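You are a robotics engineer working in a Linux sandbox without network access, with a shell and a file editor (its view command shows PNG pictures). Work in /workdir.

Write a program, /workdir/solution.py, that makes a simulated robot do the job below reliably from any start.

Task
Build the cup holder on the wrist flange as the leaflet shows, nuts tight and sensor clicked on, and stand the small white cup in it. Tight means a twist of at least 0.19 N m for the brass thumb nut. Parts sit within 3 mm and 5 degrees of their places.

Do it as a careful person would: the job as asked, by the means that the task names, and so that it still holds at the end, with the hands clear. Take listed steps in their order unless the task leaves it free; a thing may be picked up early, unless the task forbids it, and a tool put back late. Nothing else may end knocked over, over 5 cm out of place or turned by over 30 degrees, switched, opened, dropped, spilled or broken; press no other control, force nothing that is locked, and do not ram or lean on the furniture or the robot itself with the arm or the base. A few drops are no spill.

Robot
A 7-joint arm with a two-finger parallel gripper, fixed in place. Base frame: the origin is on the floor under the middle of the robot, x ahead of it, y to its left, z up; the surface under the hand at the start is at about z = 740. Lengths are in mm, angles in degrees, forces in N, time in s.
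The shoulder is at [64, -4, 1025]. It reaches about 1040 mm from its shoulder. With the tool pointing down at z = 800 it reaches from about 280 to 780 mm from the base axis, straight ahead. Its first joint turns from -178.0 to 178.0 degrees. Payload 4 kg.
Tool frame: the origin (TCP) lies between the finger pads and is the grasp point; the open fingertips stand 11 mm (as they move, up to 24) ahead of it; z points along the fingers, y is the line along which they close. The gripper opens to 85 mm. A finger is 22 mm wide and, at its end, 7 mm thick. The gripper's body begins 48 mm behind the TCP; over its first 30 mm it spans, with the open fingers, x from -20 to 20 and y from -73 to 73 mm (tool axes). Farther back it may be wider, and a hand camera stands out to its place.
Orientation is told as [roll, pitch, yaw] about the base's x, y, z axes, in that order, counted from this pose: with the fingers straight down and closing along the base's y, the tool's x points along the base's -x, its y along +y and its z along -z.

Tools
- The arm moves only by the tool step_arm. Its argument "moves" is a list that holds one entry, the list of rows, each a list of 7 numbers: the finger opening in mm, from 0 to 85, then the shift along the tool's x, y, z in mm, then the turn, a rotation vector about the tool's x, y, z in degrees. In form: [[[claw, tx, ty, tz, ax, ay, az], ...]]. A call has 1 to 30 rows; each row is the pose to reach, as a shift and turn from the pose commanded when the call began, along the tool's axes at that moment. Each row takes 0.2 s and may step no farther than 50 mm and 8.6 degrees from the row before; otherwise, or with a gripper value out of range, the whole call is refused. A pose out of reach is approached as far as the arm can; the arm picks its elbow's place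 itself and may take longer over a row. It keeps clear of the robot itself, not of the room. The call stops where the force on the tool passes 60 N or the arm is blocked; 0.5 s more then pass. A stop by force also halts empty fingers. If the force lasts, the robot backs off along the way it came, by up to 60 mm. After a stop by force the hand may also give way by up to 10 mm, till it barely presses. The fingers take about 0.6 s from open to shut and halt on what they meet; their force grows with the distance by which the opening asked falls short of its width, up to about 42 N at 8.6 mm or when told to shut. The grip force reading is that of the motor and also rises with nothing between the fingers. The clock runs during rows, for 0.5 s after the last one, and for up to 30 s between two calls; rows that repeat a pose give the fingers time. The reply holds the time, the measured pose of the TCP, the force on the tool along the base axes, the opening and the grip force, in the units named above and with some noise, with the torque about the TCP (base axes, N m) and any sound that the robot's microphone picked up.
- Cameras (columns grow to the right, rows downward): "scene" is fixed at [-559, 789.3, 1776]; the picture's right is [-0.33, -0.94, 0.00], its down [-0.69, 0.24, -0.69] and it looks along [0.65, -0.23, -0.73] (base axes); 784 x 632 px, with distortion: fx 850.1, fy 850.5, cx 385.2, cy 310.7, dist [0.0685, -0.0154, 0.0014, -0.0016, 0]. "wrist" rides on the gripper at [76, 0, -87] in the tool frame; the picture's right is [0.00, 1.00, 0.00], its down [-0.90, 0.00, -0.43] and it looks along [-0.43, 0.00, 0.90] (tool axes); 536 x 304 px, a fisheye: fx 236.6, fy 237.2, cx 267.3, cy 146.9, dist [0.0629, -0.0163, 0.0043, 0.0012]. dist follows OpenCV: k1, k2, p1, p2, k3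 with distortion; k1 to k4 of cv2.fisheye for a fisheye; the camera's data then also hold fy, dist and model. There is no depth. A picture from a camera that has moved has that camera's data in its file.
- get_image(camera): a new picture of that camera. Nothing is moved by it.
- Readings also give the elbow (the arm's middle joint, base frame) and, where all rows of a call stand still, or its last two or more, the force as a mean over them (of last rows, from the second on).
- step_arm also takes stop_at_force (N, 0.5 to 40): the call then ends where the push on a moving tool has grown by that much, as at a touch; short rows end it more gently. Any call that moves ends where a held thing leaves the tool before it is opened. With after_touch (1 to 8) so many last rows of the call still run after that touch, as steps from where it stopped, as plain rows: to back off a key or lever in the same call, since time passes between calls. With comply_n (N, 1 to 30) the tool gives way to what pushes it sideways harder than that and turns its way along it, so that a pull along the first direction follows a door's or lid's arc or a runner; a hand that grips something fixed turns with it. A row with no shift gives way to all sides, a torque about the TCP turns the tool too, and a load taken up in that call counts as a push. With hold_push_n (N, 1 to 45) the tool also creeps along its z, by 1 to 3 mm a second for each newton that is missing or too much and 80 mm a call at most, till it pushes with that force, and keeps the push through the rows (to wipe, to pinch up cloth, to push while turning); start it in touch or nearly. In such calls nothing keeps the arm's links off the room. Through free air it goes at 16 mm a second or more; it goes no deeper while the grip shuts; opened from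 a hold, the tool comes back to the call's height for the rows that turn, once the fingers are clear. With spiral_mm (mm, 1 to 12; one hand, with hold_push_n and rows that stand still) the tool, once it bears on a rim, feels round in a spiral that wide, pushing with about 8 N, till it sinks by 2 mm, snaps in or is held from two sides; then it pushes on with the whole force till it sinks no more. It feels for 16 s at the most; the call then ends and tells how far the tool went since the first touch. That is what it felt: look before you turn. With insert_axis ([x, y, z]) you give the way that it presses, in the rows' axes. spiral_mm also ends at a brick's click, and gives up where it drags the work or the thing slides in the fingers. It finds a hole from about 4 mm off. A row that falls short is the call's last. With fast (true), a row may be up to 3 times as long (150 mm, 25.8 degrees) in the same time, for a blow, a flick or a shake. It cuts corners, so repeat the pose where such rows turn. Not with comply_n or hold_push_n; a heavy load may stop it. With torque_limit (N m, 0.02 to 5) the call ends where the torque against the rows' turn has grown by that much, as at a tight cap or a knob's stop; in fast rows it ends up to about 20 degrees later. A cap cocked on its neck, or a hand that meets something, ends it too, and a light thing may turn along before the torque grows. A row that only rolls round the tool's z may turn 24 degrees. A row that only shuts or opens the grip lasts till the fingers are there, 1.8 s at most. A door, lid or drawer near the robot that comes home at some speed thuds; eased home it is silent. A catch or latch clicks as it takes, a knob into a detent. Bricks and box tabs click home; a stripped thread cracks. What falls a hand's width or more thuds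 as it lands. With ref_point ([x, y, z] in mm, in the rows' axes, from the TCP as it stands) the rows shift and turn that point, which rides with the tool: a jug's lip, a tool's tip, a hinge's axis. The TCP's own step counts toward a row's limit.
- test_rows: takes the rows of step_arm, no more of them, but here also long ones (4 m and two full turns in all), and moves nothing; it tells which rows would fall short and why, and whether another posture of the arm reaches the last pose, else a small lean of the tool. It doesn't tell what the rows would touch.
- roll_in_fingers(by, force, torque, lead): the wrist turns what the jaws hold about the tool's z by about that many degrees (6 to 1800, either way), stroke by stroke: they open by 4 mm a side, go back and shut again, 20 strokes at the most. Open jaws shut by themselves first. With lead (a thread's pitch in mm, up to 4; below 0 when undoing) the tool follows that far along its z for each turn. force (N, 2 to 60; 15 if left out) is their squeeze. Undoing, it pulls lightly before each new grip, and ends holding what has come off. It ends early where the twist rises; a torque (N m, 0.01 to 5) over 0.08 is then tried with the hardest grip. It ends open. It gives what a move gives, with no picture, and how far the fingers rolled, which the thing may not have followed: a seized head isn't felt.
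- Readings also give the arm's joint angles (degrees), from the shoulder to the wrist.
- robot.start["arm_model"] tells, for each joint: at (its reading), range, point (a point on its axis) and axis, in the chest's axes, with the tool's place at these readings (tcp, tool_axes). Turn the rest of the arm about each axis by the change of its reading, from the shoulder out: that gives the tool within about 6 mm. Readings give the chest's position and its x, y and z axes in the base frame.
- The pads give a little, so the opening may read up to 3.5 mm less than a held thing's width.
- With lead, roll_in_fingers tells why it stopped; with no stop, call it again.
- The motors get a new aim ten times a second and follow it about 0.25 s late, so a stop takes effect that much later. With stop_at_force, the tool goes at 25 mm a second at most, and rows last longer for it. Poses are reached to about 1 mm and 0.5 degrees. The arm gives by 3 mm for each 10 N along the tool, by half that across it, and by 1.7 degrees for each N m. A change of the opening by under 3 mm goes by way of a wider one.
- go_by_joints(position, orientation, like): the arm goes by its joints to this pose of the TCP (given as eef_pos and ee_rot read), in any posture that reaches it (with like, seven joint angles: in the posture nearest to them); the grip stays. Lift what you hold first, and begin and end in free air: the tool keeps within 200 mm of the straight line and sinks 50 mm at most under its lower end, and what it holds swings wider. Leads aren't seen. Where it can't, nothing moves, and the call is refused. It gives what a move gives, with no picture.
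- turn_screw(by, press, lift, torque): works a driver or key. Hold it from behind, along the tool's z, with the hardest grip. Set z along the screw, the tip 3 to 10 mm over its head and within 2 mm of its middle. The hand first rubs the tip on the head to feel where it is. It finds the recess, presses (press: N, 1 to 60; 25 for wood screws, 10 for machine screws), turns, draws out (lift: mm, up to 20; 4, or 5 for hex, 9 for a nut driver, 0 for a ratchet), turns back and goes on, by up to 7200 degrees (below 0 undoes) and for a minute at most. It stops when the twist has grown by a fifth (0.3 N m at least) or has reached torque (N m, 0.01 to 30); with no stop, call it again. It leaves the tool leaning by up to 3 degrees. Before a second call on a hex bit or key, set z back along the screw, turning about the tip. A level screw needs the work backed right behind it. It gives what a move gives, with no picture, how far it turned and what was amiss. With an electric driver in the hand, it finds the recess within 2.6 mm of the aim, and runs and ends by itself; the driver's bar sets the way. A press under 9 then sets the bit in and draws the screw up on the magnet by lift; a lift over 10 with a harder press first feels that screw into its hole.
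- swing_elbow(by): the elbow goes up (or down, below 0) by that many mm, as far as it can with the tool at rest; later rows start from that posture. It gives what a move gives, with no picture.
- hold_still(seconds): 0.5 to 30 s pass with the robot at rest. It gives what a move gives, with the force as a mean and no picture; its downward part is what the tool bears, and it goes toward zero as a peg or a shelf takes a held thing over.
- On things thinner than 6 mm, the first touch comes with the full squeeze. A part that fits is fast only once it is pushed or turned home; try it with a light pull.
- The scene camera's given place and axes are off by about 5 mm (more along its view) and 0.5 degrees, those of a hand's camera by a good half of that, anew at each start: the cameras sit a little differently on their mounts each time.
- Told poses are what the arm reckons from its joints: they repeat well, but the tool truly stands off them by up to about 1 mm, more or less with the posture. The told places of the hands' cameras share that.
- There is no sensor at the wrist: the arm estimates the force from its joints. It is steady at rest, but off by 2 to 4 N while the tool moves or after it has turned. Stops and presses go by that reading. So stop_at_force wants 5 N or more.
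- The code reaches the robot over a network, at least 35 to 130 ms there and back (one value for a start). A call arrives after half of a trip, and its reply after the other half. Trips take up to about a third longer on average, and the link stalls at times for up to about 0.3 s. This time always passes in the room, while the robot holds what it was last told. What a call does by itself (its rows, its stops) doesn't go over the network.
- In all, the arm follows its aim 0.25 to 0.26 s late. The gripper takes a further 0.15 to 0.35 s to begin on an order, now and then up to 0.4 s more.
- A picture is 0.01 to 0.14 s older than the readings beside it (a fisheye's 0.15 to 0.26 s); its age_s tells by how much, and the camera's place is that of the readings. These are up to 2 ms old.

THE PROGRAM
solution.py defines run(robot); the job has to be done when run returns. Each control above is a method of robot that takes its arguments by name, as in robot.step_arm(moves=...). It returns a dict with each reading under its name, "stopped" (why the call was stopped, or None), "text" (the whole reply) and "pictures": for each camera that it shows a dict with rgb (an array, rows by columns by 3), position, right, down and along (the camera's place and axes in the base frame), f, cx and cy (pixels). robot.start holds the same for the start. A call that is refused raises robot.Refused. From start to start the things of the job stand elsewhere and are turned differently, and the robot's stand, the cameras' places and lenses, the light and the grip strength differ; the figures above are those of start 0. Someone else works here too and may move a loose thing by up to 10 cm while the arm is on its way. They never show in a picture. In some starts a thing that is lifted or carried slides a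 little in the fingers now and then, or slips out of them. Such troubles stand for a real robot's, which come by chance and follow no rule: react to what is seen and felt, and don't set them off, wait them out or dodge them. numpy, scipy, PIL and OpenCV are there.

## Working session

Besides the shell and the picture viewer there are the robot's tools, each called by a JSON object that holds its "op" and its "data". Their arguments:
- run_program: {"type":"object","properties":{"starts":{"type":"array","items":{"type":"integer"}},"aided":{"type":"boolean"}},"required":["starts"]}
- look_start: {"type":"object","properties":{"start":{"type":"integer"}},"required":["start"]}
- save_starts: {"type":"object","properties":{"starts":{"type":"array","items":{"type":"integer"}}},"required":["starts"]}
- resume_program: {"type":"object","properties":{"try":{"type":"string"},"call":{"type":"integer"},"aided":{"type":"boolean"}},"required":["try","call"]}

Start 0 reads:
time_s: 0.0
eef_pos: [355.5, 291.8, 1076.3]
ee_rot: [0.0, 0.0, 0.0]
wrist_force: [0.0, 0.0, 0.0]
wrist_torque: [0.0, 0.0, 0.0]
width: 85.2
gripper_force: 0.1
joint angles: [42.0, 14.5, -3.3, 84.1, 0.8, 81.5, 134.7]
elbow: [141.1, 66.0, 1432.0]
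chest position: [-0.0, -0.1, 1024.8]
chest axes: [[1.0, 0.0, 0.0], [0.0, 1.0, 0.0], [0.0, 0.0, 1.0]]
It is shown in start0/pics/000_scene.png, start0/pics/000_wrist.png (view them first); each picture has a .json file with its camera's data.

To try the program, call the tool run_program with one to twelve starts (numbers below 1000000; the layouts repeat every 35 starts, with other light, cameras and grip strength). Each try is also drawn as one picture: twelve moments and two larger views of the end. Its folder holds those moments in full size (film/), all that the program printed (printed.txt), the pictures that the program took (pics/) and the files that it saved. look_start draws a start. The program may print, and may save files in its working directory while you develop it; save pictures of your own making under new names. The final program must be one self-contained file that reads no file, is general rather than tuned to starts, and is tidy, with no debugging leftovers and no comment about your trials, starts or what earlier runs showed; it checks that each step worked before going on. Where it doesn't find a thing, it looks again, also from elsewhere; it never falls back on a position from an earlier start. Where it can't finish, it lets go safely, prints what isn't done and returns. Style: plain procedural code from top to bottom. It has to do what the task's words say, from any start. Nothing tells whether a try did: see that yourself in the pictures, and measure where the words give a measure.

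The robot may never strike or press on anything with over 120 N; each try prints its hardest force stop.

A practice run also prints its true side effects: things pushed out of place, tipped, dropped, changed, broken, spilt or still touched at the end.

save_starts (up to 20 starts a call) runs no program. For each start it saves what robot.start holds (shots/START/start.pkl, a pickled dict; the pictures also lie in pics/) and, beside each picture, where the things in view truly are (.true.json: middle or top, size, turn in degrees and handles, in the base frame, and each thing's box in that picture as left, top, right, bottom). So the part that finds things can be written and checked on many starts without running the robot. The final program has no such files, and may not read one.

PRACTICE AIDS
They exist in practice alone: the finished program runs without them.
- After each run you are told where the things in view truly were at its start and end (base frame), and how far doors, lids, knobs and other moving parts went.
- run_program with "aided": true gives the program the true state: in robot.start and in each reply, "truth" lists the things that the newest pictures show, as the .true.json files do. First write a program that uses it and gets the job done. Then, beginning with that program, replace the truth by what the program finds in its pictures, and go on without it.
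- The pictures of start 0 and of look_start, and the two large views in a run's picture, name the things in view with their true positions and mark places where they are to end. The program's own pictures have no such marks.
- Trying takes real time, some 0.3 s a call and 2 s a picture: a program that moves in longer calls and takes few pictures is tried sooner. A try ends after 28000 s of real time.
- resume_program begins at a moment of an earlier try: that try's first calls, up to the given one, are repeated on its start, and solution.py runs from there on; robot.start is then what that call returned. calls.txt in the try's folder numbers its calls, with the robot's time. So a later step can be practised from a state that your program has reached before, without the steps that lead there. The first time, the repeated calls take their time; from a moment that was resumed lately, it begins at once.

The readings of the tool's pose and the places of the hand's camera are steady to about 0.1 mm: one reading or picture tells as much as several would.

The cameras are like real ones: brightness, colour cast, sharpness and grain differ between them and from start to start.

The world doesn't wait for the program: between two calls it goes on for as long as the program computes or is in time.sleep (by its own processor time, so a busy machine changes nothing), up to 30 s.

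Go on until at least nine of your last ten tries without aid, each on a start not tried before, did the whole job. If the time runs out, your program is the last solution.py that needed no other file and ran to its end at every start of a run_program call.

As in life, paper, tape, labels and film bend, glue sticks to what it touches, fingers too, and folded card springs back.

```bash
cd /workdir; ls -laR . | head -50; cat start0/pics/*.json
```

```text
.:
total 16
drwxr-xr-x  4 agent agent 4096 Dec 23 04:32 .
drwxr-xr-x 22 root  root  4096 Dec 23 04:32 ..
drwxr-xr-x  2 agent agent 4096 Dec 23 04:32 pics
drwxr-xr-x  3 agent agent 4096 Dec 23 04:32 start0

./pics:
total 8
drwxr-xr-x 2 agent agent 4096 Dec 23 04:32 .
drwxr-xr-x 4 agent agent 4096 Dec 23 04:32 ..

./start0:
total 12
drwxr-xr-x 3 agent agent 4096 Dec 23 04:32 .
drwxr-xr-x 4 agent agent 4096 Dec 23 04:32 ..
drwxr-xr-x 2 agent agent 4096 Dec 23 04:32 pics

./start0/pics:
total 932
drwxr-xr-x 2 agent agent   4096 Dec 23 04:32 .
drwxr-xr-x 3 agent agent   4096 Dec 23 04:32 ..
-rw-r--r-- 1 agent agent    276 Jan  1  1970 000_scene.json
-rw-r--r-- 1 agent agent 655917 Jan  1  1970 000_scene.png
-rw-r--r-- 1 agent agent    266 Jan  1  1970 000_wrist.json
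-rw-r--r-- 1 agent agent 274639 Jan  1  1970 000_wrist.png
{"position": [-559.0, 789.3, 1776.0], "right": [-0.3293, -0.9442, 0.0], "down": [-0.6855, 0.239, -0.6878], "along": [0.6494, -0.2265, -0.7259], "f": 850.1, "cx": 385.2, "cy": 310.7, "fy": 850.5, "dist": [0.0685, -0.0154, 0.0014, -0.0016, 0], "model": "radial", "age_s": 0.029}{"position": [279.3, 291.9, 1162.7], "right": [0.0005, 1.0, 0.0003], "down": [0.9027, -0.0005, 0.4302], "along": [0.4302, 0.0, -0.9027], "f": 236.6, "cx": 267.3, "cy": 146.9, "fy": 237.2, "dist": [0.0629, -0.0163, 0.0043, 0.0012], "model": "fisheye", "age_s": 0.203}
```

View /workdir/start0/pics/000_scene.png

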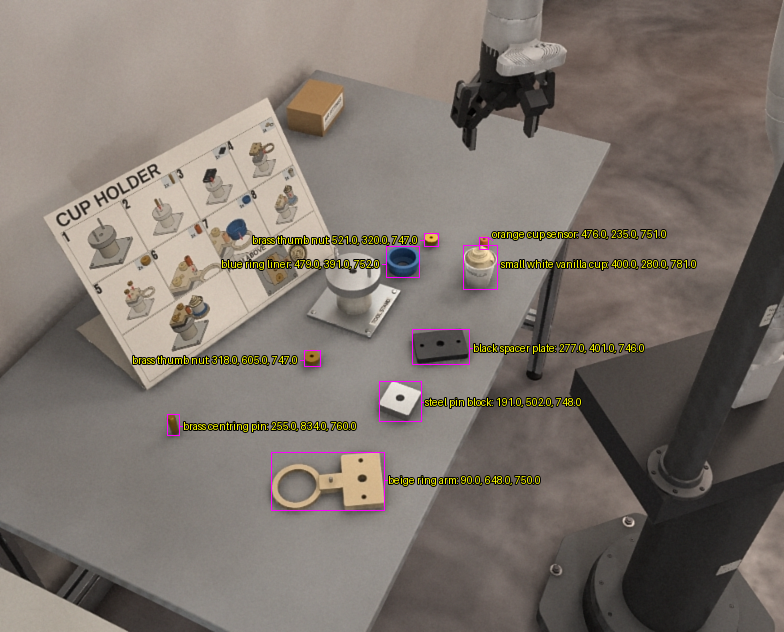

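View /workdir/start0/pics/000_wrist.png

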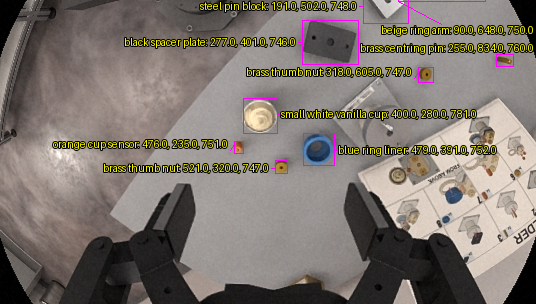

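{"op": "save_starts", "data": {"starts": [0,1,2,3,4,5,6,7,8,9,10,11,12,13,14,15,16,17,18,19]}}

```text
shots/0: start.pkl, pics/000_scene.true.json, pics/000_wrist.true.json
shots/1: start.pkl, pics/000_scene.true.json, pics/000_wrist.true.json
shots/2: start.pkl, pics/000_scene.true.json, pics/000_wrist.true.json
shots/3: start.pkl, pics/000_scene.true.json, pics/000_wrist.true.json
shots/4: start.pkl, pics/000_scene.true.json, pics/000_wrist.true.json
shots/5: start.pkl, pics/000_scene.true.json, pics/000_wrist.true.json
shots/6: start.pkl, pics/000_scene.true.json, pics/000_wrist.true.json
shots/7: start.pkl, pics/000_scene.true.json, pics/000_wrist.true.json
shots/8: start.pkl, pics/000_scene.true.json, pics/000_wrist.true.json
shots/9: start.pkl, pics/000_scene.true.json, pics/000_wrist.true.json
shots/10: start.pkl, pics/000_scene.true.json, pics/000_wrist.true.json
shots/11: start.pkl, pics/000_scene.true.json, pics/000_wrist.true.json
shots/12: start.pkl, pics/000_scene.true.json, pics/000_wrist.true.json
shots/13: start.pkl, pics/000_scene.true.json, pics/000_wrist.true.json
shots/14: start.pkl, pics/000_scene.true.json, pics/000_wrist.true.json
shots/15: start.pkl, pics/000_scene.true.json, pics/000_wrist.true.json
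shots/16: start.pkl, pics/000_scene.true.json, pics/000_wrist.true.json
shots/17: start.pkl, pics/000_scene.true.json, pics/000_wrist.true.json
shots/18: start.pkl, pics/000_scene.true.json, pics/000_wrist.true.json
shots/19: start.pkl, pics/000_scene.true.json, pics/000_wrist.true.json
```

```bash
cd /workdir; nproc; free -g; python3 -c "import cv2, scipy, numpy, PIL; print(cv2.__version__, scipy.__version__, numpy.__version__, PIL.__version__)"; python3 --version; pip list 2>/dev/null
```

```text
2
               total        used        free      shared  buff/cache   available
Mem:               3           0           3           0           0           3
Swap:              0           0           0
4.12.0 1.16.1 2.3.5 12.3.0
Python 3.13.15
```

```bash
cd /workdir; ls -R shots/0; cat shots/0/pics/000_scene.true.json; echo; cat shots/0/pics/000_wrist.true.json; echo; python3 -c "
import pickle
s=pickle.load(open('shots/0/start.pkl','rb'))
for k,v in s.items():
    if k=='pictures':
        for c,p in v.items():
            print(c,{a:(b if a!='rgb' else b.shape) for a,b in p.items()})
    else: print(k,v)
"
```

```text
shots/0:
pics
start.pkl

shots/0/pics:
000_scene.json
000_scene.png
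000_scene.true.json
000_wrist.json
000_wrist.png
000_wrist.true.json
{"time_s": 0.0, "things": [{"name": "brass centring pin", "centre": [255.0, 834.0, 760.0], "size": [12.0, 12.0, 40.0], "yaw": -40.0, "tilt": 0, "foot_top_z": [740.0, 780.0], "box": [167, 414, 179, 435]}, {"name": "black spacer plate", "centre": [277.0, 401.0, 746.0], "size": [56.0, 84.0, 12.0], "yaw": 169.0, "tilt": 0, "foot_top_z": [740.0, 752.0], "box": [412, 329, 469, 364]}, {"name": "beige ring arm", "centre": [90.0, 648.0, 750.0], "size": [155.0, 84.0, 20.0], "yaw": 76.0, "tilt": 0, "foot_top_z": [740.0, 759.0], "box": [271, 452, 384, 510]}, {"name": "blue ring liner", "centre": [479.0, 391.0, 752.0], "size": [60.0, 60.0, 24.0], "yaw": -124.0, "tilt": 0, "foot_top_z": [740.0, 764.0], "box": [386, 246, 419, 277]}, {"name": "small white vanilla cup", "centre": [400.0, 280.0, 781.0], "size": [57.0, 57.0, 81.0], "yaw": -135.0, "tilt": 0, "foot_top_z": [740.0, 821.0], "box": [463, 245, 497, 289]}, {"name": "brass thumb nut", "centre": [318.0, 605.0, 747.0], "size": [25.0, 25.0, 15.0], "yaw": -83.0, "tilt": 0, "foot_top_z": [740.0, 755.0], "box": [304, 350, 320, 366]}, {"name": "brass thumb nut", "centre": [521.0, 320.0, 747.0], "size": [25.0, 25.0, 15.0], "yaw": -49.0, "tilt": 0, "foot_top_z": [740.0, 755.0], "box": [424, 233, 438, 246]}, {"name": "orange cup sensor", "centre": [476.0, 235.0, 751.0], "size": [16.0, 16.0, 23.0], "yaw": -175.0, "tilt": 0, "foot_top_z": [740.0, 763.0], "box": [479, 237, 488, 249]}, {"name": "steel pin block", "centre": [191.0, 502.0, 748.0], "size": [50.0, 50.0, 16.0], "yaw": -45.0, "tilt": 0, "foot_top_z": [740.0, 756.0], "box": [379, 381, 421, 421]}]}
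{"time_s": 0.0, "things": [{"name": "brass centring pin", "centre": [255.0, 834.0, 760.0], "size": [12.0, 12.0, 40.0], "yaw": -40.0, "tilt": 0, "foot_top_z": [740.0, 780.0], "box": [496, 54, 513, 66]}, {"name": "black spacer plate", "centre": [277.0, 401.0, 746.0], "size": [56.0, 84.0, 12.0], "yaw": 169.0, "tilt": 0, "foot_top_z": [740.0, 752.0], "box": [302, 20, 358, 64]}, {"name": "beige ring arm", "centre": [90.0, 648.0, 750.0], "size": [155.0, 84.0, 20.0], "yaw": 76.0, "tilt": 0, "foot_top_z": [740.0, 759.0], "box": [398, -79, 485, 1]}, {"name": "blue ring liner", "centre": [479.0, 391.0, 752.0], "size": [60.0, 60.0, 24.0], "yaw": -124.0, "tilt": 0, "foot_top_z": [740.0, 764.0], "box": [303, 133, 334, 165]}, {"name": "small white vanilla cup", "centre": [400.0, 280.0, 781.0], "size": [57.0, 57.0, 81.0], "yaw": -135.0, "tilt": 0, "foot_top_z": [740.0, 821.0], "box": [243, 98, 277, 133]}, {"name": "brass thumb nut", "centre": [318.0, 605.0, 747.0], "size": [25.0, 25.0, 15.0], "yaw": -83.0, "tilt": 0, "foot_top_z": [740.0, 755.0], "box": [418, 67, 433, 82]}, {"name": "brass thumb nut", "centre": [521.0, 320.0, 747.0], "size": [25.0, 25.0, 15.0], "yaw": -49.0, "tilt": 0, "foot_top_z": [740.0, 755.0], "box": [275, 160, 287, 173]}, {"name": "orange cup sensor", "centre": [476.0, 235.0, 751.0], "size": [16.0, 16.0, 23.0], "yaw": -175.0, "tilt": 0, "foot_top_z": [740.0, 763.0], "box": [234, 141, 243, 153]}, {"name": "steel pin block", "centre": [191.0, 502.0, 748.0], "size": [50.0, 50.0, 16.0], "yaw": -45.0, "tilt": 0, "foot_top_z": [740.0, 756.0], "box": [363, -23, 408, 23]}]}
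stopped None
text time_s: 0.0
eef_pos: [355.5, 291.8, 1076.3]
ee_rot: [0.0, 0.0, 0.0]
wrist_force: [0.0, 0.0, 0.0]
wrist_torque: [0.0, 0.0, 0.0]
width: 85.2
gripper_force: 0.1
joint angles: [42.0, 14.5, -3.3, 84.1, 0.8, 81.5, 134.7]
elbow: [141.1, 66.0, 1432.0]
chest position: [-0.0, -0.1, 1024.8]
chest axes: [[1.0, 0.0, 0.0], [0.0, 1.0, 0.0], [0.0, 0.0, 1.0]]
time_s 0.0
eef_pos [355.5, 291.8, 1076.3]
ee_rot [0.0, 0.0, 0.0]
wrist_force [0.0, 0.0, 0.0]
wrist_torque [0.0, 0.0, 0.0]
width 85.2
gripper_force 0.1
joint angles [42.0, 14.5, -3.3, 84.1, 0.8, 81.5, 134.7]
elbow [141.1, 66.0, 1432.0]
chest position [-0.0, -0.1, 1024.8]
chest axes [[1.0, 0.0, 0.0], [0.0, 1.0, 0.0], [0.0, 0.0, 1.0]]
scene {'position': array([-559. ,  789.3, 1776. ]), 'right': array([-0.3293, -0.9442,  0.    ]), 'down': array([-0.6855,  0.239 , -0.6878]), 'along': array([ 0.6494, -0.2265, -0.7259]), 'f': 850.1, 'cx': 385.2, 'cy': 310.7, 'fy': 850.5, 'dist': array([ 0.0685, -0.0154,  0.0014, -0.0016,  0.    ]), 'model': 'radial', 'age_s': 0.029, 'rgb': (632, 784, 3)}
wrist {'position': array([ 279.3,  291.9, 1162.7]), 'right': array([5.e-04, 1.e+00, 3.e-04]), 'down': array([ 9.027e-01, -5.000e-04,  4.302e-01]), 'along': array([ 0.4302,  0.    , -0.9027]), 'f': 236.6, 'cx': 267.3, 'cy': 146.9, 'fy': 237.2, 'dist': array([ 0.0629, -0.0163,  0.0043,  0.0012]), 'model': 'fisheye', 'age_s': 0.203, 'rgb': (304, 536, 3)}
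arm_model {'at': [41.98, 14.45, -3.28, 84.09, 0.82, 81.48, 134.71], 'range': [[-175.0, 175.0], [-126.0, 126.0], [-175.0, 175.0], [2.0, 145.0], [-175.0, 175.0], [-117.0, 117.0], [-175.0, 175.0]], 'point': [[60.0, 0.0, -128.4], [63.6, -4.0, 0.0], [106.9, 26.4, 203.7], [141.4, 66.0, 407.5], [281.9, 217.0, 376.7], [355.5, 291.5, 361.1], [355.4, 291.7, 193.6]], 'axis': [[0.0, 0.0, 1.0], [-0.6689, 0.7434, 0.0], [-0.1855, -0.1669, -0.9684], [-0.709, 0.7051, 0.0143], [-0.6959, -0.7027, 0.1482], [-0.7105, 0.7037, 0.0002], [0.0001, -0.0002, 1.0]], 'slides': [False, False, False, False, False, False, False], 'tcp': [355.4, 291.7, 51.6], 'tool_axes': [[-1.0, 0.0003, 0.0001], [0.0003, 1.0, 0.0002], [-0.0001, 0.0002, -1.0]]}
```

{"op": "save_starts", "data": {"starts": [20,21,22,23,24,25,26,27,28,29,30,31,32,33,34]}}

```text
shots/20: start.pkl, pics/000_scene.true.json, pics/000_wrist.true.json
shots/21: start.pkl, pics/000_scene.true.json, pics/000_wrist.true.json
shots/22: start.pkl, pics/000_scene.true.json, pics/000_wrist.true.json
shots/23: start.pkl, pics/000_scene.true.json, pics/000_wrist.true.json
shots/24: start.pkl, pics/000_scene.true.json, pics/000_wrist.true.json
shots/25: start.pkl, pics/000_scene.true.json, pics/000_wrist.true.json
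shots/26: start.pkl, pics/000_scene.true.json, pics/000_wrist.true.json
shots/27: start.pkl, pics/000_scene.true.json, pics/000_wrist.true.json
shots/28: start.pkl, pics/000_scene.true.json, pics/000_wrist.true.json
shots/29: start.pkl, pics/000_scene.true.json, pics/000_wrist.true.json
shots/30: start.pkl, pics/000_scene.true.json, pics/000_wrist.true.json
shots/31: start.pkl, pics/000_scene.true.json, pics/000_wrist.true.json
shots/32: start.pkl, pics/000_scene.true.json, pics/000_wrist.true.json
shots/33: start.pkl, pics/000_scene.true.json, pics/000_wrist.true.json
shots/34: start.pkl, pics/000_scene.true.json, pics/000_wrist.true.json
```

```bash
cd /workdir; mkdir -p v; cat > mont.py <<'E'
import pickle,sys,numpy as np,cv2
for n,rng in enumerate([range(0,6),range(6,12),range(12,18)]):
    ims=[pickle.load(open(f'shots/{i}/start.pkl','rb'))['pictures']['scene']['rgb'] for i in rng]
    ims=[cv2.resize(i,(660,532),interpolation=cv2.INTER_AREA) for i in ims]
    m=np.vstack([np.hstack(ims[:3]),np.hstack(ims[3:])])
    cv2.imwrite(f'v/m{n}.png',m[:,:,::-1])
im=pickle.load(open(f'shots/0/start.pkl','rb'))['pictures']['scene']['rgb']
cv2.imwrite('v/leaf.png',cv2.resize(im[90:400,30:420],None,fx=4,fy=4,interpolation=cv2.INTER_CUBIC)[:,:,::-1])
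E
python3 mont.py
python3 -c "
import pickle,json
for i in range(35):
    s=pickle.load(open(f'shots/{i}/start.pkl','rb'))
    t=json.load(open(f'shots/{i}/pics/000_scene.true.json'))['things']
    p=s['pictures']
    print(i,s['eef_pos'],s['ee_rot'],s['chest position'],p['scene']['position'],p['scene']['rgb'].shape,p['scene']['f'],p['wrist']['rgb'].shape,p['wrist']['f'],p['wrist']['model'],len(t))
"
```

```text
0 [355.5, 291.8, 1076.3] [0.0, 0.0, 0.0] [-0.0, -0.1, 1024.8] [-559.   789.3 1776. ] (632, 784, 3) 850.1 (304, 536, 3) 236.6 fisheye 9
1 [416.1, 196.3, 1098.7] [0.0, 0.0, 0.0] [0.1, -0.1, 1024.8] [-523.9  506.3 1599.9] (632, 784, 3) 816.1 (304, 536, 3) 236.6 fisheye 8
2 [456.9, 52.6, 1044.7] [-0.2, -0.1, 0.0] [0.0, 0.0, 1024.8] [-159.4  552.6 1644.5] (632, 784, 3) 644.6 (304, 536, 3) 236.6 fisheye 8
3 [80.3, 428.4, 1047.1] [0.0, 0.0, 0.0] [-0.2, -0.0, 1024.8] [-537.   488.4 1534.5] (632, 784, 3) 617.1 (304, 536, 3) 236.6 fisheye 9
4 [21.5, 375.7, 1133.1] [0.1, 0.0, 0.0] [0.0, 0.2, 1024.7] [-275.1  635.  1566.2] (632, 784, 3) 773.4 (304, 536, 3) 236.6 fisheye 9
5 [-42.9, 373.9, 1129.7] [0.1, 0.0, 0.0] [0.1, -0.1, 1024.8] [ 521.9 -382.3 1429.2] (632, 784, 3) 733.8 (304, 536, 3) 236.6 fisheye 9
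6 [106.0, 360.8, 1117.9] [0.0, 0.0, 0.0] [-0.2, -0.1, 1024.8] [ 336.6 -303.7 1568.2] (632, 784, 3) 610.6 (304, 536, 3) 236.6 fisheye 9
7 [412.0, 202.4, 1112.8] [0.1, 0.0, 0.0] [-0.1, 0.1, 1024.7] [-280.4  578.5 1525.9] (632, 784, 3) 689.4 (304, 536, 3) 236.6 fisheye 8
8 [412.1, 204.0, 1102.6] [0.0, 0.0, 0.1] [0.0, 0.1, 1024.6] [ 259.8 -511.6 1440.9] (632, 784, 3) 719.7 (304, 536, 3) 236.6 fisheye 9
9 [438.3, 321.8, 1054.1] [0.0, -0.1, 0.0] [0.1, -0.0, 1025.0] [ 594.7 -199.9 1349.8] (632, 784, 3) 717.8 (304, 536, 3) 236.6 fisheye 9
10 [393.2, 238.3, 1123.6] [0.1, 0.0, -0.1] [-0.1, -0.1, 1025.1] [-393.3  544.3 1634.1] (632, 784, 3) 653.1 (304, 536, 3) 236.6 fisheye 8
11 [-28.6, 375.6, 1113.0] [0.0, 0.0, 0.0] [0.1, 0.1, 1024.8] [ 565.9 -198.2 1569.5] (632, 784, 3) 724.1 (304, 536, 3) 236.6 fisheye 9
12 [-68.4, 369.8, 1077.7] [0.0, 0.1, -0.1] [-0.2, -0.0, 1024.9] [ 764.1 -554.7 1539.8] (632, 784, 3) 850.1 (304, 536, 3) 236.6 fisheye 9
13 [130.1, 353.6, 1096.5] [0.1, 0.0, -0.1] [-0.1, -0.1, 1024.9] [ 596.1 -386.8 1833.1] (632, 784, 3) 850.1 (304, 536, 3) 236.6 fisheye 9
14 [71.1, 436.1, 1101.7] [0.0, 0.1, 0.0] [-0.1, -0.1, 1024.8] [ 518.3 -203.7 1450.7] (632, 784, 3) 714.8 (304, 536, 3) 236.6 fisheye 9
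15 [-88.8, 365.5, 1096.2] [0.0, 0.1, 0.0] [0.0, -0.2, 1024.9] [-387.3  689.8 1529.2] (632, 784, 3) 639.1 (304, 536, 3) 236.6 fisheye 8
16 [275.9, 367.7, 1050.6] [0.0, 0.1, -0.2] [0.0, 0.1, 1024.8] [ 526.  -197.4 1605.8] (632, 784, 3) 609.9 (304, 536, 3) 236.6 fisheye 10
17 [328.7, 331.6, 1108.0] [0.0, 0.0, 0.0] [0.0, 0.1, 1025.0] [ 535.1 -266.3 1458.7] (632, 784, 3) 767.3 (304, 536, 3) 236.6 fisheye 10
18 [247.8, 282.1, 1132.0] [0.1, 0.1, -0.1] [0.0, 0.0, 1024.5] [ 530.5  -84.1 1625.7] (632, 784, 3) 650.0 (304, 536, 3) 236.6 fisheye 9
19 [429.7, -36.7, 1090.4] [0.0, 0.0, -0.1] [-0.2, 0.1, 1024.8] [-225.8  376.5 1611.5] (632, 784, 3) 703.1 (304, 536, 3) 236.6 fisheye 8
20 [404.6, 189.2, 1120.2] [0.0, 0.0, 0.0] [0.2, 0.1, 1024.7] [-368.7  497.4 1636.8] (632, 784, 3) 626.2 (304, 536, 3) 236.6 fisheye 8
21 [203.2, 412.7, 1059.7] [0.0, 0.0, 0.0] [0.0, -0.2, 1024.8] [-325.1  552.8 1639.8] (632, 784, 3) 715.9 (304, 536, 3) 236.6 fisheye 9
22 [457.2, 256.0, 1033.7] [0.0, 0.0, 0.0] [-0.0, -0.0, 1024.9] [-655.4  771.4 1832.9] (632, 784, 3) 850.1 (304, 536, 3) 236.6 fisheye 8
23 [-46.7, 457.8, 1039.6] [0.0, 0.0, -0.1] [-0.1, -0.1, 1024.8] [ 428.8 -137.6 1623.8] (632, 784, 3) 715.8 (304, 536, 3) 236.6 fisheye 9
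24 [130.6, 352.4, 1107.0] [-0.1, 0.0, 0.0] [-0.1, -0.1, 1024.8] [-853.8  591.2 2299.2] (632, 784, 3) 850.1 (304, 536, 3) 236.6 fisheye 9
25 [142.9, 437.2, 1063.0] [0.0, 0.0, 0.0] [-0.1, 0.0, 1024.9] [ 585.3 -252.4 1451.5] (632, 784, 3) 683.7 (304, 536, 3) 236.6 fisheye 9
26 [134.0, 439.9, 1072.6] [0.0, 0.0, 0.0] [-0.1, -0.2, 1024.7] [ 367.1 -299.7 1493.4] (632, 784, 3) 659.7 (304, 536, 3) 236.6 fisheye 9
27 [-117.1, 444.3, 1049.2] [0.2, 0.0, 0.2] [-0.0, 0.0, 1024.8] [ 424.5  -86.4 1595.3] (632, 784, 3) 640.0 (304, 536, 3) 236.6 fisheye 9
28 [260.8, 377.5, 1031.7] [0.0, 0.0, 0.1] [0.1, -0.1, 1024.8] [-403.7  626.  1387.8] (632, 784, 3) 633.6 (304, 536, 3) 236.6 fisheye 9
29 [445.7, 102.0, 1069.2] [0.0, 0.0, 0.0] [-0.0, -0.0, 1024.9] [-314.2  478.3 1667.6] (632, 784, 3) 675.5 (304, 536, 3) 236.6 fisheye 8
30 [422.1, 182.5, 1062.1] [0.0, 0.0, 0.0] [-0.0, 0.1, 1024.8] [-295.5  793.4 1448.7] (632, 784, 3) 699.8 (304, 536, 3) 236.6 fisheye 8
31 [297.6, 350.5, 1061.8] [0.1, 0.0, 0.0] [-0.2, 0.1, 1024.8] [ 722.7 -511.3 1513.2] (632, 784, 3) 775.1 (304, 536, 3) 236.6 fisheye 9
32 [-39.9, 374.2, 1047.2] [0.1, -0.1, -0.2] [0.1, 0.1, 1024.7] [ 358.   -88.3 1656.3] (632, 784, 3) 674.3 (304, 536, 3) 236.6 fisheye 9
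33 [69.7, 369.6, 1127.0] [0.0, 0.0, 0.0] [-0.3, -0.0, 1024.9] [ 501.3   -9.6 1656.4] (632, 784, 3) 639.4 (304, 536, 3) 236.6 fisheye 9
34 [354.6, 293.1, 1041.8] [0.0, 0.0, 0.0] [-0.1, -0.1, 1024.9] [ 410.7 -172.6 1417.7] (632, 784, 3) 732.2 (304, 536, 3) 236.6 fisheye 9
```

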